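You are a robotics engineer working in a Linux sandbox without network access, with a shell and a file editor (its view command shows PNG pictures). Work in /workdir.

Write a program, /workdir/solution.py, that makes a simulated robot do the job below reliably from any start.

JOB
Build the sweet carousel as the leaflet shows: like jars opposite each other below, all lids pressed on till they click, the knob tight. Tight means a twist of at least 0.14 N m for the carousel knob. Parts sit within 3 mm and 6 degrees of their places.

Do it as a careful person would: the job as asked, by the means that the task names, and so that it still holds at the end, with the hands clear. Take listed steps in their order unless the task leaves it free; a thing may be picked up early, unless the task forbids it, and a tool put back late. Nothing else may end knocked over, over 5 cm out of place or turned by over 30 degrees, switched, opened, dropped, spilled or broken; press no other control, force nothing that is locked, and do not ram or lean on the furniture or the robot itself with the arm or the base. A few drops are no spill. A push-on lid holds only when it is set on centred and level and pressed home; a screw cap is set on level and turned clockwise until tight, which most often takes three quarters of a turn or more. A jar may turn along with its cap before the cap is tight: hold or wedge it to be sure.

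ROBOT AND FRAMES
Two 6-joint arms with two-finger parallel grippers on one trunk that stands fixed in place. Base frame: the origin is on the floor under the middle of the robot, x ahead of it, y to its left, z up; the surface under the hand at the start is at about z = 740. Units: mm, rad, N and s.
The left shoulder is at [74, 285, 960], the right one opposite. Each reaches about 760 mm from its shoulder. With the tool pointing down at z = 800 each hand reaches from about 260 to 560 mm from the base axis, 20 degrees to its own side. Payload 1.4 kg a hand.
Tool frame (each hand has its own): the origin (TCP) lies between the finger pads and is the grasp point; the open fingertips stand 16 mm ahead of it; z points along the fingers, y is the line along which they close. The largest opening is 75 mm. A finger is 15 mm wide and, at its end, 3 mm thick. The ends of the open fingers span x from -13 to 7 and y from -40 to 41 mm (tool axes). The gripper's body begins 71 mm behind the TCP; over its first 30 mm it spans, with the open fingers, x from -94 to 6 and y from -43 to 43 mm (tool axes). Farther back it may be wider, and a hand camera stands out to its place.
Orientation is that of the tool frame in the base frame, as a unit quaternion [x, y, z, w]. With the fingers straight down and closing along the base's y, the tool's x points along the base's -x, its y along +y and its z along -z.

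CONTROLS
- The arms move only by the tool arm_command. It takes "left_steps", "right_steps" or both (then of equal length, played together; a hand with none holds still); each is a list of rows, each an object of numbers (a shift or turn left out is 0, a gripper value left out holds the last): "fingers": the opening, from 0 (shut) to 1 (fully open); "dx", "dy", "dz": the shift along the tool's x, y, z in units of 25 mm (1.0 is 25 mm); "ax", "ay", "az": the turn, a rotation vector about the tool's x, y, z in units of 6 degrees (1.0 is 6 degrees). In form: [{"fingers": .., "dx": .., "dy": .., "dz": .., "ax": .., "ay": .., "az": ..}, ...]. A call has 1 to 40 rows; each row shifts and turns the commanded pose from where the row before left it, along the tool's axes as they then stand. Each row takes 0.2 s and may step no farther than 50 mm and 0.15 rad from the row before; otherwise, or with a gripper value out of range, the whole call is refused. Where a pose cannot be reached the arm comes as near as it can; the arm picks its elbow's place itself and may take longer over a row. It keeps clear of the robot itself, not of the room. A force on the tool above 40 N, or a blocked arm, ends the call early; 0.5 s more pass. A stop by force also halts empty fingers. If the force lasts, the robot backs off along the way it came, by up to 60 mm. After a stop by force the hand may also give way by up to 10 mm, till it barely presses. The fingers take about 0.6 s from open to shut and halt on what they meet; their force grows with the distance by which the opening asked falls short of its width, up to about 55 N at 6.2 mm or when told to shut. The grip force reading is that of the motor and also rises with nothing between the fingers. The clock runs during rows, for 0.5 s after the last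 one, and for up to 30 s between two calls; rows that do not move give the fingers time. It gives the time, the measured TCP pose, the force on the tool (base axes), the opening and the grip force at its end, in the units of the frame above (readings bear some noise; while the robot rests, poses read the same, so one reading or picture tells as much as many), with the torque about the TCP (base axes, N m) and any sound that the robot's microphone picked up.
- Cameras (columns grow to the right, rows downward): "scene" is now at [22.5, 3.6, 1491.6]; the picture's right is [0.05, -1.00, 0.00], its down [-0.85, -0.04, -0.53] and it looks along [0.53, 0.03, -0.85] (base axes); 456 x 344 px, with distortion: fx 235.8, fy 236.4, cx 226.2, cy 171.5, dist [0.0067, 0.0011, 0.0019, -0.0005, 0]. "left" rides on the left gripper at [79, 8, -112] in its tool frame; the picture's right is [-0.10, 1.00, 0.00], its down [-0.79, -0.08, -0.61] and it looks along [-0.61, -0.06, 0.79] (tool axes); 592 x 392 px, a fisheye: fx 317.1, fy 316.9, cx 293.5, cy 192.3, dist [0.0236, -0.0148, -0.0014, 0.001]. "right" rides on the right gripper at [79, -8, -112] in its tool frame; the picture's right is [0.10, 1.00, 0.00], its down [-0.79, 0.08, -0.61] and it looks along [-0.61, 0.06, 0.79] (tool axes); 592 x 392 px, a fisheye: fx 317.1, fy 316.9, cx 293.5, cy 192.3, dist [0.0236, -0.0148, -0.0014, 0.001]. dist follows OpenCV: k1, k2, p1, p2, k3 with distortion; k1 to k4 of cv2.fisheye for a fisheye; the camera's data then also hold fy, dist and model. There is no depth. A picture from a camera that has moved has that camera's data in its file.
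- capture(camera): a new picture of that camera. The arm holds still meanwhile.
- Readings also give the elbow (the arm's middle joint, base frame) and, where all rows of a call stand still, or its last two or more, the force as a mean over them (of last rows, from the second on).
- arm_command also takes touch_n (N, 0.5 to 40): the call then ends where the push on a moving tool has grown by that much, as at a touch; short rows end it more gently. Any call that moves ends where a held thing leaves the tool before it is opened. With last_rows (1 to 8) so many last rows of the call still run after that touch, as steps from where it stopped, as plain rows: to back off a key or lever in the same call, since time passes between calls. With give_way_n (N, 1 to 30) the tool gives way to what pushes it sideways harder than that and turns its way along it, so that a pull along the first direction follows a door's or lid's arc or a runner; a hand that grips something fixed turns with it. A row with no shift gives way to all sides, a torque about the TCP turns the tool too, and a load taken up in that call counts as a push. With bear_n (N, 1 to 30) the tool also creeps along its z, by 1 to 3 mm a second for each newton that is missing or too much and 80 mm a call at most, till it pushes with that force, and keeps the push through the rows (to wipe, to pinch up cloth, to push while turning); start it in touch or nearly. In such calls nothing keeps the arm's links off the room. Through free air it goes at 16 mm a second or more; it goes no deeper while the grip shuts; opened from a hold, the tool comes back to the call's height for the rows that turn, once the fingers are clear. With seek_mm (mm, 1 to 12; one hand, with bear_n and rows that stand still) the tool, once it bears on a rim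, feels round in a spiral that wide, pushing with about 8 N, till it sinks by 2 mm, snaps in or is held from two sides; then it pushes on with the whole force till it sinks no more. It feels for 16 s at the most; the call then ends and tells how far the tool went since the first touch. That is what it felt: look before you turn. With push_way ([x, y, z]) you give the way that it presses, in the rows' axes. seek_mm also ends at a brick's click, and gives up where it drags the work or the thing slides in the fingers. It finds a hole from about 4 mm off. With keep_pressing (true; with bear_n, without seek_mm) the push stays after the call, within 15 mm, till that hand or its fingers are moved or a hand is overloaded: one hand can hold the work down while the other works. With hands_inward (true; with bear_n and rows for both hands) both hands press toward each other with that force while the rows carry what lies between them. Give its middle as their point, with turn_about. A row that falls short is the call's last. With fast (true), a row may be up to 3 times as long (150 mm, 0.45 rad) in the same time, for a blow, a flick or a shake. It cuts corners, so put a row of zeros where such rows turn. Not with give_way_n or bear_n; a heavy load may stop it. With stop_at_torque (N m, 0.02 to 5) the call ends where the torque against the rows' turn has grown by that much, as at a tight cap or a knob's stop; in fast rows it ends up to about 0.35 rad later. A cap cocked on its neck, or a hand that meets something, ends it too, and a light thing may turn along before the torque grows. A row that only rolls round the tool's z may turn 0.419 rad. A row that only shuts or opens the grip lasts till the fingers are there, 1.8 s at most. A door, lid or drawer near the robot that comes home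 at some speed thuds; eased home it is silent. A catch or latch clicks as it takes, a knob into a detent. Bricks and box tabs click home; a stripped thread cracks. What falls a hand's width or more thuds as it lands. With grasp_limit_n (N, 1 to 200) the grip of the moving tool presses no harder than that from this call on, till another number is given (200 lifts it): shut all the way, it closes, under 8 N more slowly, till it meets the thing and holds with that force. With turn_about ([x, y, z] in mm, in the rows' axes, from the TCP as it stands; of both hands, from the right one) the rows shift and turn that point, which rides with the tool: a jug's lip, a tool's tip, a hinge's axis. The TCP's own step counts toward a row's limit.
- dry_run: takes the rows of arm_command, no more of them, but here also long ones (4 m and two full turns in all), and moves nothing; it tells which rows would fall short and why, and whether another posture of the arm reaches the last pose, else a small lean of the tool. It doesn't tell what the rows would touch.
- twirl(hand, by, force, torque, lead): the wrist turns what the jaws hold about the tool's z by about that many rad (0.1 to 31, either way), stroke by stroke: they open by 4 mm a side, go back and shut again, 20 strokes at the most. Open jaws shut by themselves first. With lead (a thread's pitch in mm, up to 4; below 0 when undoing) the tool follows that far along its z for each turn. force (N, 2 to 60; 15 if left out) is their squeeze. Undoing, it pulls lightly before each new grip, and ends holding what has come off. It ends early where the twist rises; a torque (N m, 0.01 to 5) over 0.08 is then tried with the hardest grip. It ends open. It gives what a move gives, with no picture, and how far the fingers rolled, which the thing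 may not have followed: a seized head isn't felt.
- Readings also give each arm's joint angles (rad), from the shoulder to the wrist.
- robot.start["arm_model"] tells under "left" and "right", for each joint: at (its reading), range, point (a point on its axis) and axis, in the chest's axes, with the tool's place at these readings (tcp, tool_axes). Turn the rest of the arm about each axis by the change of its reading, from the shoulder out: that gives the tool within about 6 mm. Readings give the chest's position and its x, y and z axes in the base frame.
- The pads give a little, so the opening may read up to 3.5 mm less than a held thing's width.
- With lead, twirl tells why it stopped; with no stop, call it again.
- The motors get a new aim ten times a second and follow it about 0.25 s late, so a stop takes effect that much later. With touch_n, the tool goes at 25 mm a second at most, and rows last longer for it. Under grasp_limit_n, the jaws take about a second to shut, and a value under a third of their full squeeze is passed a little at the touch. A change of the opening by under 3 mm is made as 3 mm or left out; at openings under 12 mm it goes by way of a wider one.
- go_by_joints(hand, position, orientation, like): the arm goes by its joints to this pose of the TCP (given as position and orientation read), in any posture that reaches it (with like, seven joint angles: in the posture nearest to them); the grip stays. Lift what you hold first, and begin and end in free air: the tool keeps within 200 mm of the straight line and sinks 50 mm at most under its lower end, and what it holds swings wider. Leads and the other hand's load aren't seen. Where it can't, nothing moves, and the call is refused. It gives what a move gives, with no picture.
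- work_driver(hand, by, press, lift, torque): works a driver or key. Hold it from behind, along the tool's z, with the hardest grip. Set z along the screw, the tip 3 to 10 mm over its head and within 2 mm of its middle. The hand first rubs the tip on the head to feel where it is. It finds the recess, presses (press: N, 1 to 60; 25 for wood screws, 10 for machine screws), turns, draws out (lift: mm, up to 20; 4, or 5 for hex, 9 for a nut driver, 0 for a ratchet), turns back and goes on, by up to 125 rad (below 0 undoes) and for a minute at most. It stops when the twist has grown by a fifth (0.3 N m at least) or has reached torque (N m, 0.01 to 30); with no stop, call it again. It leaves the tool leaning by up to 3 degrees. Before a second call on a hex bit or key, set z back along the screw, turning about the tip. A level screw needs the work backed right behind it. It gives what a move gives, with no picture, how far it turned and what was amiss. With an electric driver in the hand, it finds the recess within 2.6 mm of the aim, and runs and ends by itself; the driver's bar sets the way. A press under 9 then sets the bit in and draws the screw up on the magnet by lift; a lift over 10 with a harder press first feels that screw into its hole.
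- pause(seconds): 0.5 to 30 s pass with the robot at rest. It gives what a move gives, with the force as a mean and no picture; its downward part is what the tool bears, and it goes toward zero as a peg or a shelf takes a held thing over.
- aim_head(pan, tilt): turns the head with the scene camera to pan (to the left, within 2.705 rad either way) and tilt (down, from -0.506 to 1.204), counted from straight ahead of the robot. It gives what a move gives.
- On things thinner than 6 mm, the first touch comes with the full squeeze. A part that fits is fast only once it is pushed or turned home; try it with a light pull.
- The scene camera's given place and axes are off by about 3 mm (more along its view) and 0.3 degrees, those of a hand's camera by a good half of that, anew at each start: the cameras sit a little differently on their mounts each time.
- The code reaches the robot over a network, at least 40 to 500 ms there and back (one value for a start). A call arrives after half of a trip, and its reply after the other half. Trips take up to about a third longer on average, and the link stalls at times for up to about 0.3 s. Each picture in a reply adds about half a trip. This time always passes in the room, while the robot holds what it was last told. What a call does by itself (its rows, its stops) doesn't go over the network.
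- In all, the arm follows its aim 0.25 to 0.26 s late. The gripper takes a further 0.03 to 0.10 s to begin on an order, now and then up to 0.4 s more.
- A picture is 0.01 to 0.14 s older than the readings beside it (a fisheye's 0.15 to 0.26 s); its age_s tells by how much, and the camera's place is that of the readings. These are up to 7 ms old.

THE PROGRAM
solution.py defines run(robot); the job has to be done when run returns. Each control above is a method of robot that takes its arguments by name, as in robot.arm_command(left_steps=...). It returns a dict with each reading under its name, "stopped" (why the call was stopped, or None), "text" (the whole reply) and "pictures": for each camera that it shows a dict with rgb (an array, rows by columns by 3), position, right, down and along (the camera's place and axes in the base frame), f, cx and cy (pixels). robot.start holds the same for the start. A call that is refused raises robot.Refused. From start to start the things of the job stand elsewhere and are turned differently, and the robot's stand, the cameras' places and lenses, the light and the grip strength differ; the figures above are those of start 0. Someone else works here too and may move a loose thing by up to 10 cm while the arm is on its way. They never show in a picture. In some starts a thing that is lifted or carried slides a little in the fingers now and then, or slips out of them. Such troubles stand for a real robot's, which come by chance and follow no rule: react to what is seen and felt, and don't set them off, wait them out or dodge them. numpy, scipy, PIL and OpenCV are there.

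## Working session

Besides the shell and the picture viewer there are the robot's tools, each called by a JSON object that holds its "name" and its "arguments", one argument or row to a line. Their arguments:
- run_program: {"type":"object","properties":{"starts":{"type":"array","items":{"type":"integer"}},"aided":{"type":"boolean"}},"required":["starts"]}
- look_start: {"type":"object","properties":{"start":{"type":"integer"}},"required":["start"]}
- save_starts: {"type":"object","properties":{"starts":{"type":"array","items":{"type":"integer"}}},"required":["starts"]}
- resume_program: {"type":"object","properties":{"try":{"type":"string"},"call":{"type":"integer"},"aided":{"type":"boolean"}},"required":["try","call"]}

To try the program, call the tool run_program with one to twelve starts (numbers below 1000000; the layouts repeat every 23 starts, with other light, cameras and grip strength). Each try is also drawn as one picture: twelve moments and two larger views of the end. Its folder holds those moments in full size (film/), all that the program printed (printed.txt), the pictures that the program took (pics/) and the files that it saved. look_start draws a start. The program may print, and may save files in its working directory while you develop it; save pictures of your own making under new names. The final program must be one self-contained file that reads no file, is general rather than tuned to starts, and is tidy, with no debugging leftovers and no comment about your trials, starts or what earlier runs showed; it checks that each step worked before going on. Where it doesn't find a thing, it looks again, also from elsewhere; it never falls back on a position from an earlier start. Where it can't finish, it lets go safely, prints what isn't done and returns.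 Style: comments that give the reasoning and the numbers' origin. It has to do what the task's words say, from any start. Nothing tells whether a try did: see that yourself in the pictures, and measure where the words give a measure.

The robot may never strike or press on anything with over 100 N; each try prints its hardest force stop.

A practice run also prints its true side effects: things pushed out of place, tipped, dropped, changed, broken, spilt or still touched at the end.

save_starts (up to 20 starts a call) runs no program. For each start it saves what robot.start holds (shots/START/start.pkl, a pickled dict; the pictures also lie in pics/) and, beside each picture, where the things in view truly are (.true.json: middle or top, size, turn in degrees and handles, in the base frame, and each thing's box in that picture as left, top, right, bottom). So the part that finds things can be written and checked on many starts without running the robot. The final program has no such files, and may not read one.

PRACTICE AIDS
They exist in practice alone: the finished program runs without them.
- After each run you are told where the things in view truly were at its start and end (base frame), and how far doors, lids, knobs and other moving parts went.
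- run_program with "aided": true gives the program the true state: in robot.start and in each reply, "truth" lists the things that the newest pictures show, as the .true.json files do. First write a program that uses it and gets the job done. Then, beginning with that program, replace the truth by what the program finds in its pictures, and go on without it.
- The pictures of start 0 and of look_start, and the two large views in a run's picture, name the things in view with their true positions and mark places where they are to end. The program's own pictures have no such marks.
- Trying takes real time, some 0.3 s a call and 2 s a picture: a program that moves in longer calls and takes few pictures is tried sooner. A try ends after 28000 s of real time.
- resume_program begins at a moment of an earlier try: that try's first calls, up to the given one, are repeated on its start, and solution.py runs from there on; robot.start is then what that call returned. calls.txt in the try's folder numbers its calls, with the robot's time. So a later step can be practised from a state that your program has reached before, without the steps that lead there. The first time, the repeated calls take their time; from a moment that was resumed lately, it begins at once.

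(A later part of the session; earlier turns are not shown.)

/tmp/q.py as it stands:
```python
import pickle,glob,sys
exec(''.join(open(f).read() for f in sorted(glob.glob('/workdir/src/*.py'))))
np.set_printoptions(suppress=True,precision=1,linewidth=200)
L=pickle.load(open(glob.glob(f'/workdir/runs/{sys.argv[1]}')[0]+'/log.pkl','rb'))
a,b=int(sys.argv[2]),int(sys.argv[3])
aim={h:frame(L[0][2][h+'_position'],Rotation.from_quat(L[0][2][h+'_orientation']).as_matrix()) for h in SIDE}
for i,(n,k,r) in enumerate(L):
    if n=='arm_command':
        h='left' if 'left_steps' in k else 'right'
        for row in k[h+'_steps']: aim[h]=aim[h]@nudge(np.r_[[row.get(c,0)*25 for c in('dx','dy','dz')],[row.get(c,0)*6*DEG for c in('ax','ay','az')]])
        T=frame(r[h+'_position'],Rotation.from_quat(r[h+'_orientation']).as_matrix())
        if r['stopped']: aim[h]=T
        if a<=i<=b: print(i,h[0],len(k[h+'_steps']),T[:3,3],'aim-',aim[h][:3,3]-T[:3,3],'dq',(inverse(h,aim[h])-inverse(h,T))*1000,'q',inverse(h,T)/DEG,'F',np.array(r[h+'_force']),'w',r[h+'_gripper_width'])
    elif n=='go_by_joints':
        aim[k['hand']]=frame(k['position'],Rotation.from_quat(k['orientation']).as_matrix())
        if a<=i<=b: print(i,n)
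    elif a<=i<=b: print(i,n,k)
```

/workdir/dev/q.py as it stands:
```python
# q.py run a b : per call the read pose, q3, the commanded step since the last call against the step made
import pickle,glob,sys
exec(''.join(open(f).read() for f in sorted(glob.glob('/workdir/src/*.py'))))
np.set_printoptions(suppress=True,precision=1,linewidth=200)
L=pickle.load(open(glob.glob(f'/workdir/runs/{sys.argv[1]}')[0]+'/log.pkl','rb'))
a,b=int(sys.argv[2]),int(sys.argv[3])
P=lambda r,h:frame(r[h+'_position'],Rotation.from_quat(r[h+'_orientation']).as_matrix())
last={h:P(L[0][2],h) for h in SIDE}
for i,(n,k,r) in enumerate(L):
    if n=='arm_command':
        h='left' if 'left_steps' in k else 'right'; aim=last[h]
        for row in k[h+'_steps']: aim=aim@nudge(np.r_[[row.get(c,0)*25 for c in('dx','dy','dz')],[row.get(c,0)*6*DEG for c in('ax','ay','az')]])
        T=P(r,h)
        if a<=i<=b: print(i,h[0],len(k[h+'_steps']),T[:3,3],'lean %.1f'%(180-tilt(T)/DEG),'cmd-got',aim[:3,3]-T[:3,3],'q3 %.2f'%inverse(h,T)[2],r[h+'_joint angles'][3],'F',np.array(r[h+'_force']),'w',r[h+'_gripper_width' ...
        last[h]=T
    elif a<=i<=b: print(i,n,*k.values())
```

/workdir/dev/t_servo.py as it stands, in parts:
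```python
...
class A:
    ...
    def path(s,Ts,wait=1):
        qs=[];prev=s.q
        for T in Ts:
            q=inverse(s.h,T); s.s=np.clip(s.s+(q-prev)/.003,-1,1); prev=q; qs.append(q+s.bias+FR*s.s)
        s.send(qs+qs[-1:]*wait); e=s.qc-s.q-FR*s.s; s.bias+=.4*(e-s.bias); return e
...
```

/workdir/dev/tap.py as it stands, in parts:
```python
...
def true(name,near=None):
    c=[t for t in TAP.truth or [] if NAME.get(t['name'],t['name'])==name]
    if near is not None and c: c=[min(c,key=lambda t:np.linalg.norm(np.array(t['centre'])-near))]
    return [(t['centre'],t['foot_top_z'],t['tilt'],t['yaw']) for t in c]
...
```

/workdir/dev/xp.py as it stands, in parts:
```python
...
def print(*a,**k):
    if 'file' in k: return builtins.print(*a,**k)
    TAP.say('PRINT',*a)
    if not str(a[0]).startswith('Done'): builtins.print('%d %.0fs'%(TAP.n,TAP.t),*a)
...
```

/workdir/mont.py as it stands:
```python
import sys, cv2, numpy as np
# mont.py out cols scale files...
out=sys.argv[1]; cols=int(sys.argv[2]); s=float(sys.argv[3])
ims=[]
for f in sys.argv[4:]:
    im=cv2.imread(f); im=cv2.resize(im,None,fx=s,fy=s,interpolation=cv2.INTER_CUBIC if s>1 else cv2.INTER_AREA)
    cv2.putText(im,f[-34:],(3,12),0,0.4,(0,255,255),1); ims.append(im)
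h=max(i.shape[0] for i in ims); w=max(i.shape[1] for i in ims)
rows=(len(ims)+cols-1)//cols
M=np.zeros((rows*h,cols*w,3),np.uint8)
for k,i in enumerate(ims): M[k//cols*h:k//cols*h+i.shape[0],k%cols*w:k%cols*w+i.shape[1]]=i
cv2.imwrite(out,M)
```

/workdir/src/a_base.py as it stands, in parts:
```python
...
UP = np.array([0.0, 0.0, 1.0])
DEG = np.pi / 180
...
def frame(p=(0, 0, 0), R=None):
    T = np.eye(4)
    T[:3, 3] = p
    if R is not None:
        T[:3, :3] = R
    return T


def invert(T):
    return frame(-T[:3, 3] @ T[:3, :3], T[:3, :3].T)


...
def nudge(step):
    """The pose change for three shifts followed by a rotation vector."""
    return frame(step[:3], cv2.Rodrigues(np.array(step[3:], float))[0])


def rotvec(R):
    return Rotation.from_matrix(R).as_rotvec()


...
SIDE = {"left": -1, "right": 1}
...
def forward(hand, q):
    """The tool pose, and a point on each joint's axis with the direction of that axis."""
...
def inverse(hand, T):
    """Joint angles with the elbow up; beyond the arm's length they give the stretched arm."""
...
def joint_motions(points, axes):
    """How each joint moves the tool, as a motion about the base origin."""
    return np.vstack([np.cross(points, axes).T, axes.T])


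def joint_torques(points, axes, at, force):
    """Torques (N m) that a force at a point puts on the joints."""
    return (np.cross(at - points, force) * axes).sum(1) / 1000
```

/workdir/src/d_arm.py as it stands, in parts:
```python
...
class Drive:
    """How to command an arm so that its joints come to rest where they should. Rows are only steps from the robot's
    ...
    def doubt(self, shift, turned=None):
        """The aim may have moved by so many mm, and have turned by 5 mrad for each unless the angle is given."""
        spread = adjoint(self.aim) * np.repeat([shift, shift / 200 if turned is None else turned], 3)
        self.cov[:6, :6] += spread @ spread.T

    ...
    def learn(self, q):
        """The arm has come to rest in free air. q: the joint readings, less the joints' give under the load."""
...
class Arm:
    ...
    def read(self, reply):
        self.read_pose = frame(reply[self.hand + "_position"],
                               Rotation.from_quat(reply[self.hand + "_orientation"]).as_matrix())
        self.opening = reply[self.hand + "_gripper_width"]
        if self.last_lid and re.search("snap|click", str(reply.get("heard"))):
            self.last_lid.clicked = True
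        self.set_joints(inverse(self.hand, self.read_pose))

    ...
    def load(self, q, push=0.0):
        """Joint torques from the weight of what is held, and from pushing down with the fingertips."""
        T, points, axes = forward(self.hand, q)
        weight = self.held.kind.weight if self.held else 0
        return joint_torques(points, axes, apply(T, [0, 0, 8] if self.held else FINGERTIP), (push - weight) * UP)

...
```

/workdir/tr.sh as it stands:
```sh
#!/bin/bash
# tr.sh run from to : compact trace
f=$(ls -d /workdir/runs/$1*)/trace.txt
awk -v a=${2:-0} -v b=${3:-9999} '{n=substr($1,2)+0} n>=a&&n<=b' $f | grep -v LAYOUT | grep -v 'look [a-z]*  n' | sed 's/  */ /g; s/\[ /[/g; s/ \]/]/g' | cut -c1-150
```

```bash
cd /workdir; grep -h "held thing left" runs/03[0-9]*/printed.txt /dev/null -c | paste -s; for d in runs/03[0-9]*; do grep -q "held thing left" $d/trace.txt 2>/dev/null && awk -v d=$d '/bring /{b=$0} /TEXT stopped.*held thing/{print d, b, "|", $1, $5,$6,$7}' $d/trace.txt; done | cut -c6-130; python dev/q.py 039_start45 66 76 | cut -c1-130;  python dev/q.py 039_start11 343 351 | cut -c1-130
```

```text
0	0	0	0	0	0	0	2	0	0	0	0	0	0	0	0	0	0	1	0	0	1	0	0	0	0	1	0	2	2	0	0	0	0	0	0	0	1	0
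030_start2 [36 107s] bring left lt0[394 436 740] 56 seat[496  86 783] | [43 in row 6
030_start2 [73 189s] bring left lj1[336 -34 740] 38 seat[432  85 786] | [80 in row 8
037_start13  | [535 in row 4
038_start17 [151 416s] bring right lj0[ 578 -133  740] 38 seat[519  74 789] | [158 in row 7
038_start22 [22 101s] bring left ww0[351 199 740] 60 seat[467 185 775] | [27 in row 2
039_start11 [148 374s] bring left gj0[660 114 740] 38 seat[343 452 789] | [155 in row 6
039_start11 [340 805s] bring left kk0[342 324 740] 38 seat[403 475 957] | [348 in row 5
039_start14 [390 870s] bring right kk0[729 -14 740] 72 seat[497 -13 957] | [405 in row 7
039_start14 [524 1276s] bring right mj0[ 379 -471  740] 38 seat[449 -36 891] | [531 in row 5
039_start45 [64 187s] bring right lj0[551 -89 740] 38 seat[450 122 786] | [72 in row 11
66 capture right
67 r 6 [543.4 -91.5 830.2] lean 36.3 cmd-got [1.6 0.6 3. ] q3 1.55 1.55 F [-3.2 -2.1  0.5] w 75.0 
68 capture right
69 r 8 [543.9 -93.  785.3] lean 36.5 cmd-got [-1.4 -0.7 -4.2] q3 1.60 1.6 F [-0.2  1.   1.4] w 75.0 
70 r 2 [543.  -92.7 783.2] lean 36.5 cmd-got [ 0.9 -0.3  2.1] q3 1.61 1.607 F [-1.2  0.3  1.8] w 53.2 
71 r 8 [ 526.5 -101.2  839.8] lean 35.8 cmd-got [ 7.6  2.  22. ] q3 1.64 1.634 F [ 1.9  1.  -2. ] w 53.2 
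72 r 19 [473.6  48.8 906.6] lean 37.7 cmd-got [-36.   68.6 -52.4] q3 1.34 1.337 F [-2.4 -1.3 -0.6] w 0.0 
73 r 2 [473.7  48.6 906.7] lean 37.8 cmd-got [-0.1  0.2 -0.1] q3 1.34 1.337 F [ 0.3 -0.3 -0.4] w 0.0 
74 r 2 [473.7  48.6 906.7] lean 37.8 cmd-got [0. 0. 0.] q3 1.34 1.337 F [1.1 0.7 0.5] w 0.0 
75 capture scene
76 r 35 [ 159.5 -513.2 1008.2] lean 1.5 cmd-got [-2.7  1.3  0.4] q3 1.66 1.663 F [ 1.4 -1.7  0.6] w 0.0 
343 l 5 [336.2 323.8 795. ] lean 37.8 cmd-got [-0.8  0.1  0.4] q3 2.73 2.724 F [0.  1.2 1.2] w 48.8 
344 capture left
345 l 5 [335.3 324.4 769.8] lean 37.5 cmd-got [ 0.7 -1.1  0.9] q3 2.75 2.749 F [0.7 0.9 1.6] w 48.8 
346 l 2 [334.5 324.  768.6] lean 37.7 cmd-got [0.8 0.4 1.2] q3 2.75 2.754 F [0.4 0.4 0.3] w 27.2 
347 l 6 [319.8 329.8 807.1] lean 37.1 cmd-got [6.9 1.5 7.6] q3 2.75 2.745 F [-0.2 -1.3 -3.3] w 27.2 
348 l 21 [321.4 328.7 898.8] lean 37.8 cmd-got [ 81.8 145.1 114.8] q3 2.52 2.522 F [-1.9 -0.4 -1.2] w 0.0 
349 l 2 [321.4 328.4 898.7] lean 37.8 cmd-got [0.  0.3 0.1] q3 2.52 2.524 F [ 1.  -0.3  0.3] w 0.0 
350 l 2 [321.4 328.4 898.7] lean 37.8 cmd-got [0. 0. 0.] q3 2.52 2.524 F [-0.6 -0.1 -0.2] w 0.0 
351 capture scene
```

```bash
cd /workdir; ./tr.sh 039_start14 20 60 | head -20; python dev/q.py 039_start14 27 58 | cut -c1-130
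```

```text
[25 74s] look right ff0:0.0/0 bl0:0.0/0 bl1:0.0/0 wl1:0.0/12 wl2:0.0/4 lj0:0.0/0 mj1:0.0/0 kk0:0.0/0 n 4
[29 87s] look left ss0:0.8/0*807 n 14
[31 91s] look left ww0:0.5/0 n 13
[31 91s] CHECKPOINT 0
[31 91s] hand_on kk0[727 -13 740] right 60 right 38
[31 91s] bring right kk0[727 -13 740] 60 seat[473 -383 740]
[31 91s] reach right kk0[727 -13 740] 60 16
[34 108s] look right ff0:0.0/3 n 4
[39 121s] PRINT Trying again, as the hand stopped short of the knob.
[39 121s] hand_on kk0[727 -13 740] right 60 right 38
[39 121s] bring right kk0[727 -13 740] 60 seat[473 -383 740]
[39 121s] reach right kk0[727 -13 740] 60 16
[41 127s] look right ff0:0.0/4 n 4
[49 145s] PRINT Trying again, as the hand stopped short of the knob.
[49 145s] hand_on kk0[728 -13 740] right 60 right 38
[49 145s] bring right kk0[728 -13 740] 60 seat[473 -383 740]
[49 145s] reach right kk0[728 -13 740] 60 16
[51 150s] lose ff0[496 -13 740]
[51 150s] look right ff0:0.0/4! n 3
[58 168s] PRINT Trying again, as the hand stopped short of the knob.
27 capture scene
28 l 30 [399.2  22.2 928. ] lean 23.8 cmd-got [ 0.4 -3.8 -2.1] q3 1.51 1.508 F [-1.3  1.5 -0.6] w 74.9 
29 capture left
30 l 12 [508.6 103.8 881.8] lean 23.9 cmd-got [ 0.6  1.5 -1.8] q3 1.33 1.325 F [-6.2  1.6 -0.8] w 74.9 
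31 capture left
32 l 29 [ 158.7  514.7 1008.3] lean 1.6 cmd-got [-5.8 -1.7 -0.5] q3 1.66 1.658 F [0.9 1.  0. ] w 74.9 
33 r 35 [575.4 -56.8 855. ] lean 59.7 cmd-got [ 0.1  2.7 -1.9] q3 1.78 1.778 F [-2.5 -1.5  0.1] w 49.0 
34 capture right
35 r 31 [718.7 -19.1 808.2] lean 60.1 cmd-got [-0.4 -2.8 -2.7] q3 0.52 0.522 F [-5.3 -1.7  0.1] w 49.0 
36 capture right
37 r 5 [723.4 -15.7 793.2] lean 61.1 cmd-got [-2.2 -2.9 -8.4] q3 0.43 0.433 F [-1.4  0.3  2.6] w 49.0 
38 r 2 [723.4 -15.6 793.1] lean 61.1 cmd-got [ 0.  -0.1  0.1] q3 0.42 0.433 F [-1.4  0.3  0.9] w 49.0 
39 r 12 [678.  -25.8 829.1] lean 60.1 cmd-got [ 2.7  6.3 27.2] q3 1.07 1.077 F [ 4.3  0.9 -1. ] w 49.0 
40 r 14 [576.4 -56.2 855.5] lean 59.7 cmd-got [-0.1 -1.7 -2.3] q3 1.77 1.775 F [ 1.7  1.1 -1.1] w 49.0 
41 capture right
42 r 31 [720.7 -19.7 816. ] lean 60.4 cmd-got [ -2.9  -2.  -18.2] q3 0.50 0.506 F [0.9 1.1 0.3] w 49.0 
43 r 5 [718.  -19.2 805. ] lean 59.7 cmd-got [-0.3  2.6  0.3] q3 0.52 0.517 F [0.5 0.6 1.4] w 49.0 
44 capture right
45 r 5 [718.7 -13.4 784.6] lean 60.0 cmd-got [ 0.5 -0.6 -2.5] q3 0.44 0.443 F [-4.1 -2.4  1.2] w 49.0 
46 r 4 [713.3 -17.4 788.6] lean 58.3 cmd-got [ 5.5  0.9 25.8] q3 0.50 0.51 F [ 3.9  1.3 -1.4] w 49.0 
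47 r 4 [723.6 -17.7 793.8] lean 60.9 cmd-got [ -3.6  -5.  -23. ] q3 0.42 0.433 F [-2.4 -1.8  0.8] w 49.0 
48 r 2 [723.6 -17.7 793.9] lean 60.9 cmd-got [ 0.   0.  -0.1] q3 0.42 0.433 F [-2.6 -0.1  2.1] w 49.0 
49 r 12 [681.1 -28.4 840.9] lean 61.4 cmd-got [-0.5  8.  20.6] q3 1.09 1.082 F [ 4.1  1.7 -0.9] w 49.0 
50 r 13 [578.9 -56.2 856.9] lean 59.8 cmd-got [ 0.2 -1.9 -2.3] q3 1.76 1.761 F [ 3.   1.7 -1.2] w 49.0 
51 capture right
52 r 35 [724.1 -17.2 817.3] lean 60.5 cmd-got [ -0.9  -4.1 -17.8] q3 0.29 0.293 F [-2.4 -0.4  1.3] w 49.0 
53 r 5 [718.3 -19.5 789.2] lean 58.3 cmd-got [ 4.2  1.5 16.6] q3 0.33 0.365 F [ 2.1  1.4 -1.6] w 49.0 
54 r 5 [720.7 -19.7 803.6] lean 59.1 cmd-got [2.6 2.2 9.1] q3 0.36 0.367 F [ 2.1  1.2 -1.3] w 49.0 
55 capture right
56 r 5 [724.7 -14.  798.4] lean 61.1 cmd-got [ -7.9  -2.4 -29.1] q3 0.32 0.312 F [-3.7 -1.3  1.7] w 49.0 
57 r 2 [725.  -14.3 797.2] lean 61.1 cmd-got [-0.3  0.3  1.2] q3 0.31 0.309 F [-2.  -1.8  1.4] w 49.0 
58 r 13 [683.4 -24.6 844.9] lean 61.1 cmd-got [ 0.7  0.8 19.7] q3 1.04 1.038 F [ 5.   1.8 -0.2] w 49.0 
```

```bash
cd /workdir; ./tr.sh 039_start20 12 40 | head -20; python dev/q.py 039_start20 28 36 | cut -c1-130; ./tr.sh 039_start20 675 700;  python dev/q.py 039_start20 678 697 | cut -c1-130
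```

```text
[12 43s] lose st0[546 388 740]
[12 43s] look right lt0:0.7/7*5 st0:0.9/0*173 bl0:1.0/0*5 bl1:1.0/0*7 gj0:1.0/10 gj1:1.0/0*6 lj1:1.0/1*6 kk0:1.0/0*7 mj2:1.0/1*9 n 14
[13 43s] look scene st0:0.7/9 wl2:0.5/0 ss0:0.7/0*559 n 15
[15 52s] lose ss0[256 -235 740]
[15 52s] look right ff0:0.9/0*6 bl1:1.0/1*6 kk0:0.9/0*6 ss0:0.0/4! n 9
[25 84s] lose ss0[58 -520 740]
[25 84s] look right ss0:0.0/0! n 0
[28 94s] look left ff0:0.0/1 bl0:0.8/1*8 wl2:0.6/0 wl3:0.7/3*8 gj1:0.6/10 lj1:0.5/4 ss0:0.6/0*894 n 12
[30 100s] look left lt0:0.0/59 ff0:0.8/8 bl0:1.0/4*11 wl2:0.5/10 gj1:1.0/11 lj0:1.0/4*5 lj1:0.6/7 ss0:0.7/7*12 n 8
[30 100s] CHECKPOINT 0
[30 100s] hand_on bl0[747 106 740] left 50 left 38
[30 100s] bring left bl0[747 106 740] 50 seat[447 -122 740]
[30 100s] reach left bl0[747 106 740] 50 -16
[32 109s] look left bl0:1.0/0*5 ss0:0.6/0*5 n 4
[35 116s] PRINT Trying again, as the left arm doesn't get where it is sent.
[35 116s] hand_on bl0[749 111 740] left 50 left 38
[35 116s] bring left bl0[749 111 740] 50 seat[447 -122 740]
[35 116s] reach left bl0[749 111 740] 50 -15
28 capture left
29 l 22 [548.  182.2 879. ] lean 16.9 cmd-got [ 1.2  2.  -1.7] q3 0.97 0.963 F [-3.9  2.1 -0.6] w 75.0 
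30 capture left
31 l 25 [628.4 133.4 865.3] lean 53.8 cmd-got [-2.1  1.1 -4.2] q3 1.53 1.529 F [0.3 0.3 1.6] w 59.9 
32 capture left
33 l 13 [750.3 105.8 841. ] lean 59.3 cmd-got [-16.3   4.5 -47.5] q3 0.40 0.4 F [ 0.3 -0.3  7.5] w 59.9 
34 l 5 [720.6 109.2 769.5] lean 49.9 cmd-got [ 8.2 -4.3 15.8] q3 0.49 0.487 F [1.4 0.  8. ] w 59.9 
35 l 5 [723.6 108.5 770.7] lean 50.5 cmd-got [ 5.6 -5.7 17.4] q3 0.45 0.452 F [-0.2  0.1  3.8] w 59.9 
36 l 13 [623.4 132.7 847.2] lean 51.0 cmd-got [ 3.3 -0.2 23.2] q3 1.51 1.511 F [ 4.9 -1.2 -0.4] w 59.9 
[675 1723s] spin st0 -0
[675 1723s] fitted mj0 [0.4 -0.5 0.2] tilt 0.5 share 0.95 err[1.2 -1.3 0.5] t0
[675 1723s] bring left bl0[743 109 740] 72 seat[534 142 940]
[675 1723s] reach left bl0[743 109 740] 72 -47
[681 1738s] look left lt0:0.0/0 bl0:1.0/1*7 lj1:0.0/1 n 1
[682 1740s] TEXT stopped in row 7 (left hand): the force on the tool passed its limit at 40 N (the readings are from after the stop); the commanded po
[682 1740s] PRINT Trying again, as the left arm was stopped: stopped in row 7 (left hand): the force on the tool passed its limit at 40 N (the reading
[685 1747s] look left ff0:0.0/0 bl0:1.0/1*9 gj0:0.9/12 n 14
[685 1747s] PRINT Trying again, as no arm can bring the blue lid to its place.
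[685 1747s] bring left bl0[742 110 740] 72 seat[535 141 940]
[685 1747s] reach left bl0[742 110 740] 72 -47
[687 1753s] look left gj1:0.0/0 n 11
[691 1759s] look left lt0:0.0/0 bl0:0.5/12 lj1:0.0/1 n 1
[697 1774s] PRINT Trying again, as the fingers closed to 0 mm on the blue lid.
[697 1774s] bring left bl0[742 111 740] 72 seat[535 141 940]
[697 1774s] reach left bl0[742 111 740] 72 -47
[699 1778s] look left bl0:1.0/4*17 wl1:0.6/0 gj1:0.0/0 n 11
678 l 20 [726.7 120.1 800.1] lean 59.1 cmd-got [-0.1 -3.5  2. ] q3 0.55 0.569 F [-7.1  1.8  1.9] w 60.2 
679 capture left
680 pause 0.5
681 capture left
682 l 9 [726.4 120.5 773. ] lean 58.4 cmd-got [8.7 3.9 5.9] q3 0.47 0.489 F [-4.3  0.6 -1.1] w 60.2 
683 l 15 [629.2 275.1 939.4] lean 39.9 cmd-got [ -0.5   5.3 -19.8] q3 0.69 0.693 F [1.2 1.7 0.7] w 75.0 
684 l 5 [628.1 277.7 917.4] lean 37.7 cmd-got [ 0.2  1.  -1. ] q3 0.64 0.639 F [-6.5 -0.8 -1.5] w 75.0 
685 capture left
686 l 15 [533.4 334.9 860.8] lean 58.3 cmd-got [ 2.3 -3.2 10.4] q3 1.92 1.916 F [ 3.1  1.1 -1.3] w 60.2 
687 capture left
688 l 19 [724.5 121.6 799.2] lean 59.0 cmd-got [ 0.1 -3.7 -9.3] q3 0.61 0.62 F [-7.7  1.7  0.8] w 60.2 
689 capture left
690 pause 0.5
691 capture left
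692 l 4 [732.2 124.3 786.3] lean 60.5 cmd-got [-1.2  5.6 -5.8] q3 0.57 0.578 F [-6.7  0.6  1.1] w 60.2 
693 l 4 [727.9 128.2 804.6] lean 59.4 cmd-got [ 2.5 -3.1 15.2] q3 0.60 0.609 F [-7.2  0.3  0.3] w 60.2 
694 l 5 [728.1 124.1 780.2] lean 60.1 cmd-got [ -5.8  -2.7 -17.2] q3 0.61 0.613 F [-3.   0.6  0.4] w 60.2 
695 l 2 [728.5 123.1 774. ] lean 60.2 cmd-got [-0.4  1.   6.2] q3 0.60 0.607 F [ 7.1 -1.  -0.2] w 0.3 
696 l 2 [727.1 122.9 773.3] lean 60.0 cmd-got [1.4 0.2 0.7] q3 0.61 0.618 F [-2.1  1.   0.2] w 60.5 
697 l 9 [698.4 159.9 817. ] lean 60.1 cmd-got [1.9 2.9 9.7] q3 1.05 1.056 F [ 4.8 -0.3 -1.3] w 60.5 
```

```bash
cd /workdir; cat > dev/band.py <<'E'
import pickle,glob,sys
exec(''.join(open(f).read() for f in sorted(glob.glob('/workdir/src/*.py'))))
np.set_printoptions(suppress=True,precision=2,linewidth=200)
P=lambda r,h:frame(r[h+'_position'],Rotation.from_quat(r[h+'_orientation']).as_matrix())
def grav(h,q):
    T,points,axes=forward(h,q); t=np.zeros(6)
    for joints,at,w in ((2,points[1:3].mean(0),15),(3,points[2:4].mean(0),10),(4,points[4],9),(5,points[5]+80*T[:3,2],7)): t[:joints]+=joint_torques(points,axes,at,-w*UP)[:joints]
    return t
D=[]
for run in sorted(glob.glob('/workdir/runs/03[89]*')):
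    L=pickle.load(open(run+'/log.pkl','rb')); dr={h:Drive(h,P(L[0][2],h)) for h in SIDE}; prev={h:None for h in SIDE}
    for i,(n,k,r) in enumerate(L):
        if n!='arm_command': continue
        h='left' if 'left_steps' in k else 'right'; d=dr[h]; qb=inverse(h,d.aim); a0=d.aim; qs=[qb]
        for row in k[h+'_steps']:
            d.aim=d.aim@nudge(np.r_[[row.get(c,0)*25 for c in('dx','dy','dz')],[row.get(c,0)*6*DEG for c in('ax','ay','az')]])
            q=inverse(h,d.aim); d.sense=np.clip(d.sense+(q-qb)/.008,-1,1); qb=q; qs.append(q)
        T=P(r,h); q=inverse(h,T); d.doubt(.2,0)
        if r['stopped'] or 'out of reach' in r['text']:
            if r['stopped']: d.aim=T; d.sense=np.zeros(6)
            d.doubt(10); prev[h]=None; continue
        free=r[h+'_gripper_width']>45 and r[h+'_gripper_force']<3 and len(k[h+'_steps'])>3 and len(k[h+'_steps'])<40
        if prev[h]: prev[h]['aim']=prev[h]['aim']@invert(a0)@d.aim
        if free:
            _,p,ax=forward(h,q); cur=dict(T=T,aim=d.aim,J=joint_motions(p,ax),s=d.sense.copy(),g=grav(h,q),q=q,n=len(qs)-1,v=np.array(qs[-9:])-qs[-1])
            if prev[h] and prev[h]['k']<3:
                o=prev[h]; tw=lambda A:np.r_[A[:3,3],rotvec(A[:3,:3])]
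                # o['aim'] was started at o's reading
                D.append(dict(run=run[14:],i=i,h=h,a=o,b=dict(cur),y=tw(o['aim']@invert(T))))
            prev[h]=dict(cur,aim=T,k=0); d.learn(q)
        elif prev[h]: prev[h]['k']+=1
pickle.dump(D,open('/tmp/band.pkl','wb')); print(len(D))
E
python dev/band.py; cat > dev/band2.py <<'E'
import pickle,numpy as np,collections
np.set_printoptions(suppress=True,precision=1,linewidth=200)
D=pickle.load(open('/tmp/band.pkl','rb')); SC=np.array([2.5,5,5.5,6.5,4,4])/1000
def fit(feat,D,show=True):
    X=[];Y=[]
    for d in D:
        a,b=d['a'],d['b']; N=a['J']*SC**2@a['J'].T+b['J']*SC**2@b['J'].T+np.diag([.1]*3+[1e-7]*3); W=np.linalg.inv(np.linalg.cholesky(N))
        X.append(W@(b['J']@feat(b)-a['J']@feat(a))); Y.append(W@d['y'])
    X=np.array(X);Y=np.array(Y); w=np.ones(len(Y))
    for _ in range(5):
        c=np.linalg.lstsq((X*w[:,None,None]).reshape(-1,X.shape[2]),(Y*w[:,None]).ravel(),rcond=None)[0]; e=np.linalg.norm(Y-X@c,axis=1); w=1/np.sqrt(1+(e/3)**4)
    if show: print('median %.3f mean %.3f'%(np.median(e),np.mean(np.minimum(e,6))),c*1000)
    return c,e
if __name__=='__main__':
    fit(lambda p:np.diag(p['s']),D)
    fit(lambda p:np.c_[np.diag(p['s']),np.diag(p['s']*abs(p['g']))[:,1:5]],D)
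    fit(lambda p:np.c_[np.diag(p['s']),np.diag(p['s']*abs(p['g']))[:,1:5],np.diag(p['g'])[:,1:5]],D)
    g=np.array([d['b']['g'] for d in D]); print(np.percentile(g,[5,50,95],axis=0))
    for lo,hi in ((0,.7),(.7,1),(1,1.4),(1.4,1.8),(1.8,2.2),(2.2,4)):
        S=[d for d in D if lo<d['b']['q'][2]<=hi]; print(lo,hi,len(S),end=' '); fit(lambda p:np.diag(p['s']),S)
E
python dev/band2.py
```

```text
1843
median 1.771 mean 1.888 [ 3.5 10.3  6.8  5.9  4.1  3.7]
median 1.592 mean 1.727 [ 3.4  0.6  4.2  3.6  2.8  3.6  1.2  0.5  2.7 19.3]
median 1.581 mean 1.720 [ 3.5  0.2  4.1  3.8  2.7  3.6  1.2  0.5  2.5 18.7 -0.1 -0.1 -0.4 -3.5]
[[ 0.   4.1  3.4 -0.  -0.2  0. ]
 [ 0.   9.   5.4  1.   0.   0. ]
 [ 0.  15.3  6.6  1.5  0.2  0. ]]
0 0.7 125 median 2.322 mean 2.656 [ 4.  17.3  6.5  4.7  4.4  5. ]
0.7 1 112 median 1.919 mean 2.047 [ 4.  14.9  7.1  5.3  4.2  4.4]
1 1.4 235 median 1.618 mean 1.816 [ 3.6 11.8  6.9  5.9  2.8  2.7]
1.4 1.8 504 median 1.655 mean 1.745 [ 3.6 10.7  7.1  6.   5.1  4.2]
1.8 2.2 422 median 1.686 mean 1.780 [3.5 9.4 6.6 6.  3.7 3.2]
2.2 4 445 median 1.666 mean 1.722 [3.2 7.6 6.8 6.2 3.9 3.5]
```

```bash
cd /workdir; cat > dev/band3.py <<'E'
from band2 import *
feat=lambda p:np.c_[np.diag(p['s']),np.diag(p['s']*abs(p['g']))[:,1:5]]
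c,e=fit(feat,D)
def cart(d,c):
    r=d['y']-(d['b']['J']@feat(d['b'])-d['a']['J']@feat(d['a']))@c
    return r[:3]+np.cross(r[3:],d['b']['T'][:3,3])
for run in ('038','039'):
  for lo,hi in ((0,.5),(.5,.7),(.7,1),(1,1.4),(1.4,4)):
    R=np.array([cart(d,c) for d in D if lo<d['b']['q'][2]<=hi and d['run'][:3]==run]); print(run,lo,hi,len(R),np.percentile(abs(R[:,2]),[50,80,95]),np.percentile(np.hypot(R[:,0],R[:,1]),[50,80,95]))
for run in sorted({d['run'] for d in D})[-8:]:
    for h in ('left','right'):
        S=[d for d in D if d['run']==run and d['h']==h]
        if len(S)>25: print(run,h[0],len(S),fit(lambda p:np.diag(feat(p)@c)/1000,S,False)[0].round(2)/100)
E
cd dev; python band3.py
```

```text
median 1.592 mean 1.727 [ 3.4  0.6  4.2  3.6  2.8  3.6  1.2  0.5  2.7 19.3]
038 0 0.5 21 [ 5.3 10.5 13.6] [3.1 4.7 5.9]
038 0.5 0.7 34 [ 6.3 10.  17.1] [2.8 4.6 7. ]
038 0.7 1 51 [2.  6.5 9.8] [1.9 3.3 5.6]
038 1 1.4 88 [0.9 2.4 6.8] [1.5 2.4 4. ]
038 1.4 4 678 [1.  1.9 3.7] [1.5 2.4 3.7]
039 0 0.5 19 [11.8 19.6 28.2] [ 4.4  6.8 12.6]
039 0.5 0.7 51 [ 3.7  9.2 16. ] [2.5 4.4 6.8]
039 0.7 1 61 [1.3 3.4 9. ] [1.4 3.2 4.4]
039 1 1.4 147 [1.1 2.4 5.9] [1.5 2.5 3.5]
039 1.4 4 693 [0.8 1.7 3.1] [1.4 2.4 3.7]
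039_start20 l 95 [11.5  8.6  8.3  7.6  9.4  8.8]
039_start20 r 53 [ 8.8  9.2 10.3 11.3 11.5  6. ]
039_start22 l 41 [10.8  9.2 10.4  9.7 10.2 13.2]
039_start22 r 41 [ 9.8 11.  10.1 12.8 12.4 11.5]
039_start28 l 43 [11.4 10.3 10.3 12.5 11.2 11.1]
039_start28 r 40 [10.6  9.6  8.1 12.  11.1 11.1]
039_start34 l 75 [ 8.  11.2 12.6 12.   8.9 12.4]
039_start43 l 36 [11.7  9.6  8.9  7.9 11.2 10.3]
039_start43 r 48 [ 8.9 11.  11.  13.2 10.3  8.3]
039_start44 l 29 [11.3 10.3 10.4  9.2 10.3  9.3]
039_start44 r 56 [11.1 10.  10.1  9.4  7.8 10.4]
039_start45 l 49 [10.4  9.   9.3  6.2 10.3  7.5]
039_start45 r 40 [13.1  9.8  8.3  9.1 -0.1  2.1]
```

```bash
cd /workdir; cat > dev/q2.py <<'E'
import pickle,glob,sys
exec(''.join(open(f).read() for f in sorted(glob.glob('/workdir/src/*.py'))))
np.set_printoptions(suppress=True,precision=2,linewidth=200)
L=pickle.load(open(glob.glob(f'/workdir/runs/{sys.argv[1]}')[0]+'/log.pkl','rb'))
P=lambda r,h:frame(r[h+'_position'],Rotation.from_quat(r[h+'_orientation']).as_matrix())
last={h:P(L[0][2],h) for h in SIDE}; t=0
for i,(n,k,r) in enumerate(L):
    if n=='arm_command':
        h='left' if 'left_steps' in k else 'right'; aim=last[h]; qs=[]
        for row in k[h+'_steps']: aim=aim@nudge(np.r_[[row.get(c,0)*25 for c in('dx','dy','dz')],[row.get(c,0)*6*DEG for c in('ax','ay','az')]]); qs.append(inverse(h,aim)[2])
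        T=P(r,h); q=inverse(h,T); _,p,ax=forward(h,q)
        tau=joint_torques(p,ax,T[:3,3],np.array(r[h+'_force']))+ax@np.array(r[h+'_moment'])
        if i in map(int,sys.argv[2:]): print(i,len(qs),'dt %.1f'%(r['time']-t),'q',q,'tau',tau,'q3s',np.array(qs[-7:]))
        last[h]=T
    t=r.get('time',t)
E
python dev/q2.py 039_start20 31 33 34 35 36 678 682 688 692 693 694 695; python dev/q2.py 039_start14 35 37 38 42 43 45 46 47 48 52 53 54 56 57; python mont.py v/a.png 2 0.8 runs/039_start20/o032.jpg runs/039_start14/o036.jpg
```

```text
31 25 dt 8.2 q [ 0.29  0.74  1.53 -0.07  1.58  0.02] tau [-0.25 -0.87 -0.63 -0.24  0.08  0.01] q3s [1.32 1.38 1.45 1.5  1.53 1.54 1.54]
33 13 dt 4.2 q [0.27 1.41 0.4  0.29 1.57 0.01] tau [ 0.18 -5.04 -3.1  -1.21 -0.08  0.02] q3s [0.89 0.73 0.62 0.5  0.4  0.35 0.35]
34 5 dt 1.8 q [0.28 1.45 0.49 0.33 1.57 0.01] tau [-0.16 -5.53 -3.48 -1.44 -0.05 -0.06] q3s [0.4  0.44 0.46 0.44 0.44]
35 5 dt 1.8 q [0.28 1.47 0.45 0.34 1.57 0.01] tau [ 0.04 -2.47 -1.47 -0.52 -0.13  0.05] q3s [0.49 0.47 0.45 0.44 0.44]
36 13 dt 4.6 q [ 0.29  0.78  1.51 -0.04  1.59  0.02] tau [-0.1  -0.29 -1.31 -0.82 -0.02 -0.  ] q3s [1.09 1.23 1.36 1.46 1.52 1.54 1.54]
678 20 dt 5.3 q [ 0.16  1.4   0.55  0.25  1.04 -0.41] tau [ 0.12 -0.09  0.73  0.93 -0.41  0.14] q3s [0.93 0.83 0.74 0.66 0.6  0.58 0.58]
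682 9 dt 2.8 q [ 0.16  1.5   0.47  0.27  1.03 -0.41] tau [ 0.38  1.56  1.36  0.92 -0.23  0.14] q3s [0.46 0.41 0.37 0.34 0.32 0.32 0.32]
688 19 dt 5.1 q [ 0.16  1.38  0.61  0.22  1.04 -0.41] tau [ 0.25  0.66  1.26  1.11 -0.4   0.13] q3s [0.95 0.85 0.75 0.66 0.59 0.56 0.56]
692 4 dt 2.1 q [ 0.15  1.43  0.57  0.18  1.04 -0.4 ] tau [ 0.75  0.44  0.97  0.92 -0.48  0.2 ] q3s [0.61 0.6  0.59 0.59]
693 4 dt 1.5 q [ 0.15  1.37  0.6   0.23  1.04 -0.4 ] tau [ 1.    0.85  1.3   1.08 -0.48  0.18] q3s [0.58 0.58 0.59 0.59]
694 5 dt 1.8 q [ 0.15  1.42  0.61  0.16  1.03 -0.4 ] tau [ 0.15  0.32  0.54  0.47 -0.18  0.07] q3s [0.61 0.61 0.62 0.62 0.62]
695 2 dt 4.6 q [ 0.15  1.44  0.6   0.15  1.03 -0.4 ] tau [-0.57 -0.86 -1.15 -0.79  0.58 -0.21] q3s [0.61 0.61]
35 31 dt 7.4 q [0.43 1.42 0.52 0.16 1.71 0.1 ] tau [0.31 0.77 1.01 0.85 0.03 0.03] q3s [0.88 0.78 0.69 0.61 0.55 0.52 0.52]
37 5 dt 1.8 q [0.43 1.5  0.43 0.15 1.7  0.1 ] tau [ 0.57 -1.53 -0.82 -0.2  -0.07  0.02] q3s [0.51 0.5  0.48 0.47 0.47]
38 2 dt 1.1 q [0.43 1.5  0.42 0.15 1.7  0.1 ] tau [ 0.6  -0.38 -0.12  0.07 -0.12  0.03] q3s [0.43 0.43]
42 31 dt 7.4 q [0.43 1.42 0.5  0.17 1.7  0.1 ] tau [ 0.48 -0.33 -0.31 -0.2  -0.13  0.02] q3s [0.85 0.75 0.66 0.57 0.5  0.47 0.47]
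43 5 dt 1.7 q [0.43 1.43 0.52 0.16 1.7  0.1 ] tau [ 0.18 -1.05 -0.72 -0.34 -0.    0.06] q3s [0.5  0.5  0.49 0.48 0.48]
45 5 dt 1.9 q [0.43 1.51 0.44 0.15 1.69 0.1 ] tau [-0.44  0.03  0.42  0.56  0.18 -0.05] q3s [0.51 0.49 0.46 0.45 0.45]
46 4 dt 1.4 q [0.43 1.46 0.5  0.17 1.69 0.1 ] tau [-0.22  0.28 -0.21 -0.41 -0.03  0.01] q3s [0.46 0.46 0.47 0.47]
47 4 dt 1.5 q [0.43 1.5  0.42 0.16 1.71 0.1 ] tau [-0.54 -0.06  0.2   0.32  0.17 -0.03] q3s [0.49 0.47 0.46 0.46]
48 2 dt 1.0 q [0.43 1.5  0.42 0.16 1.71 0.1 ] tau [ 0.65 -1.03 -0.44  0.02 -0.07 -0.  ] q3s [0.42 0.42]
52 35 dt 8.3 q [0.43 1.52 0.29 0.28 1.71 0.11] tau [ 0.34 -0.67 -0.29  0.04  0.    0.06] q3s [0.65 0.54 0.42 0.24 0.24 0.24 0.24]
53 5 dt 1.7 q [0.43 1.54 0.33 0.26 1.7  0.1 ] tau [ 0.29  0.75  0.31 -0.05 -0.1   0.06] q3s [0.29 0.26 0.24 0.24 0.24]
54 5 dt 1.7 q [0.42 1.5  0.36 0.25 1.7  0.1 ] tau [ 0.19  0.55  0.17 -0.13 -0.05 -0.01] q3s [0.33 0.3  0.27 0.28 0.28]
56 5 dt 2.0 q [0.43 1.54 0.32 0.21 1.7  0.1 ] tau [ 0.19 -0.6  -0.13  0.24  0.02 -0.01] q3s [0.37 0.38 0.37 0.37 0.37]
57 2 dt 1.1 q [0.43 1.55 0.31 0.21 1.69 0.1 ] tau [-0.61 -0.58 -0.2   0.12  0.17 -0.07] q3s [0.32 0.32]
```

View /workdir/v/a.png

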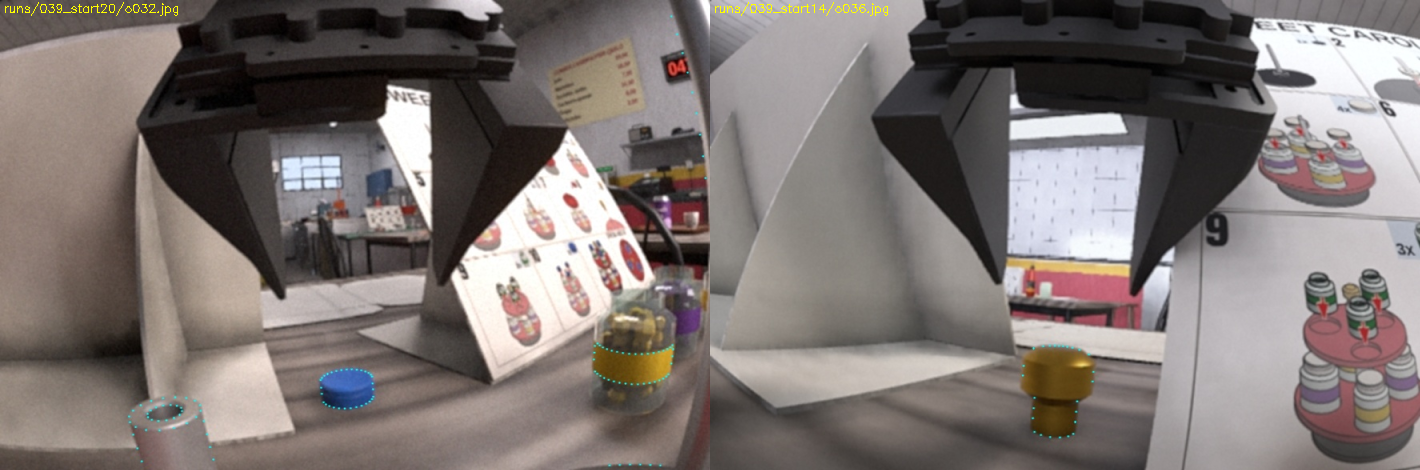

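```bash
cd /workdir; grep -n backdrop src/*.py | cut -c1-140; python - <<'E'
import cv2,json,glob
ims=[]
for r,n in (('039_start20',13),('039_start14',27)):
    f=sorted(glob.glob(f'runs/{r}/o0[0-2]*.jpg')); f=[x for x in f if cv2.imread(x).shape[1]<700][0]
    im=cv2.imread(f)[60:330,130:560]; ims.append(cv2.resize(im,None,fx=1.8,fy=1.8,interpolation=cv2.INTER_CUBIC))
cv2.imwrite('v/a.png',cv2.hconcat(ims))
for k in (20,14):
    t=json.load(open(f'shots/{k}/pics/000_scene.true.json')); print(type(t), [x['name'] for x in (t if isinstance(t,list) else t['things'])])
E
```

```text
src/e_world.py:19:        self.backdrop = np.zeros((0, 6))    # blobs for what stands on the table behind the parts
src/f_plan.py:85:        entries += [("table", TABLE_BLOB)] + [(None, b) for b in (*ROBOT_BLOBS, *world.backdrop)]
<class 'dict'> ['carousel foot', 'nylon washer', 'large carousel tier', 'lemon drop jar', 'grape drop jar', 'lemon drop jar', 'grape drop jar', 'small carousel tier', 'mint drop jar', 'mint drop jar', 'mint drop jar', 'spindle sleeve', 'large jar lid', 'large jar lid', 'large jar lid', 'large jar lid']
<class 'dict'> ['carousel foot', 'nylon washer', 'large carousel tier', 'lemon drop jar', 'grape drop jar', 'lemon drop jar', 'grape drop jar', 'small carousel tier', 'mint drop jar', 'mint drop jar', 'mint drop jar', 'spindle sleeve', 'large jar lid', 'large jar lid', 'large jar lid', 'large jar lid']
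```

View /workdir/v/a.png

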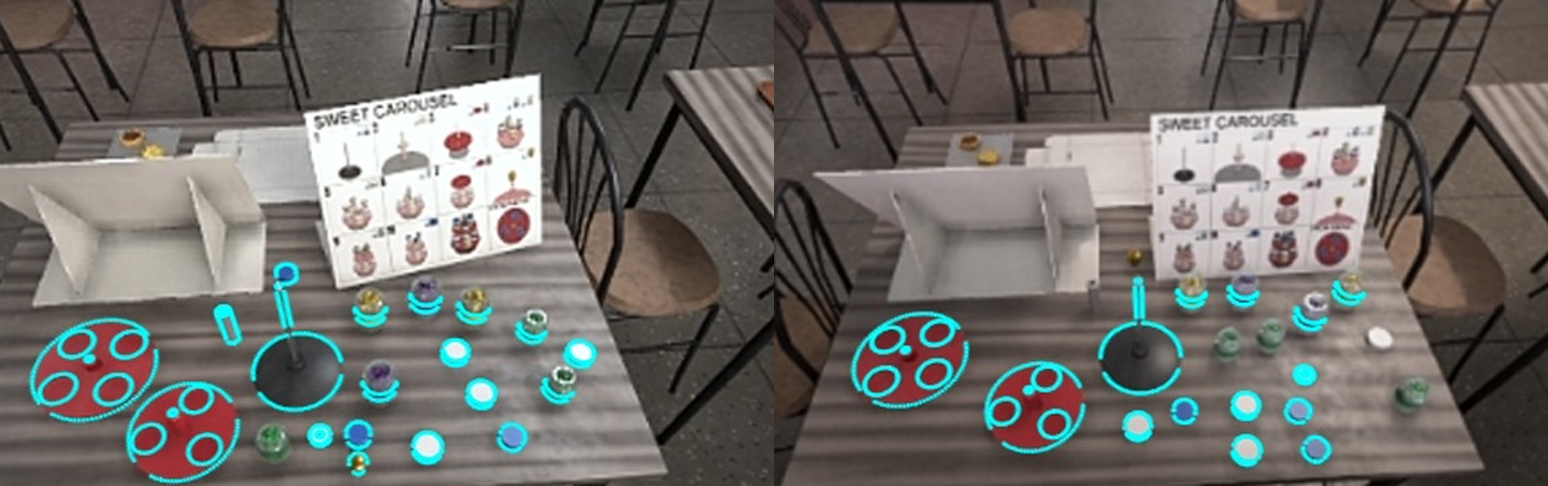

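```bash
cd /workdir; python - <<'E'
import cv2,glob,pickle,numpy as np,os
ims=[]; S={}
for k in range(23):
    for r in sorted(glob.glob('runs/0[23]*_start*'),reverse=True):
        if int(r.split('start')[1])%23!=k or not os.path.exists(r+'/log.pkl'): continue
        L=pickle.load(open(r+'/log.pkl','rb'))
        c=[(i,x[2]['pictures']['scene']) for i,x in enumerate(L[:6]) if x[0]=='capture' and x[1]['camera']=='scene']
        if c and L[0][2].get('time',0)<1: S[k]=c[0][1]; break
    im=S[k]['rgb'][20:230,50:410,::-1].copy() if k in S else np.zeros((210,360,3),np.uint8)
    cv2.putText(im,str(k),(3,18),0,.6,(0,255,255),2); ims.append(im)
pickle.dump(S,open('dev/scenes.pkl','wb'))
ims+= [0*ims[0]]*2
cv2.imwrite('v/a.png',cv2.vconcat([cv2.hconcat(ims[i:i+5]) for i in range(0,25,5)]))
E
```

```text
(no output)
```

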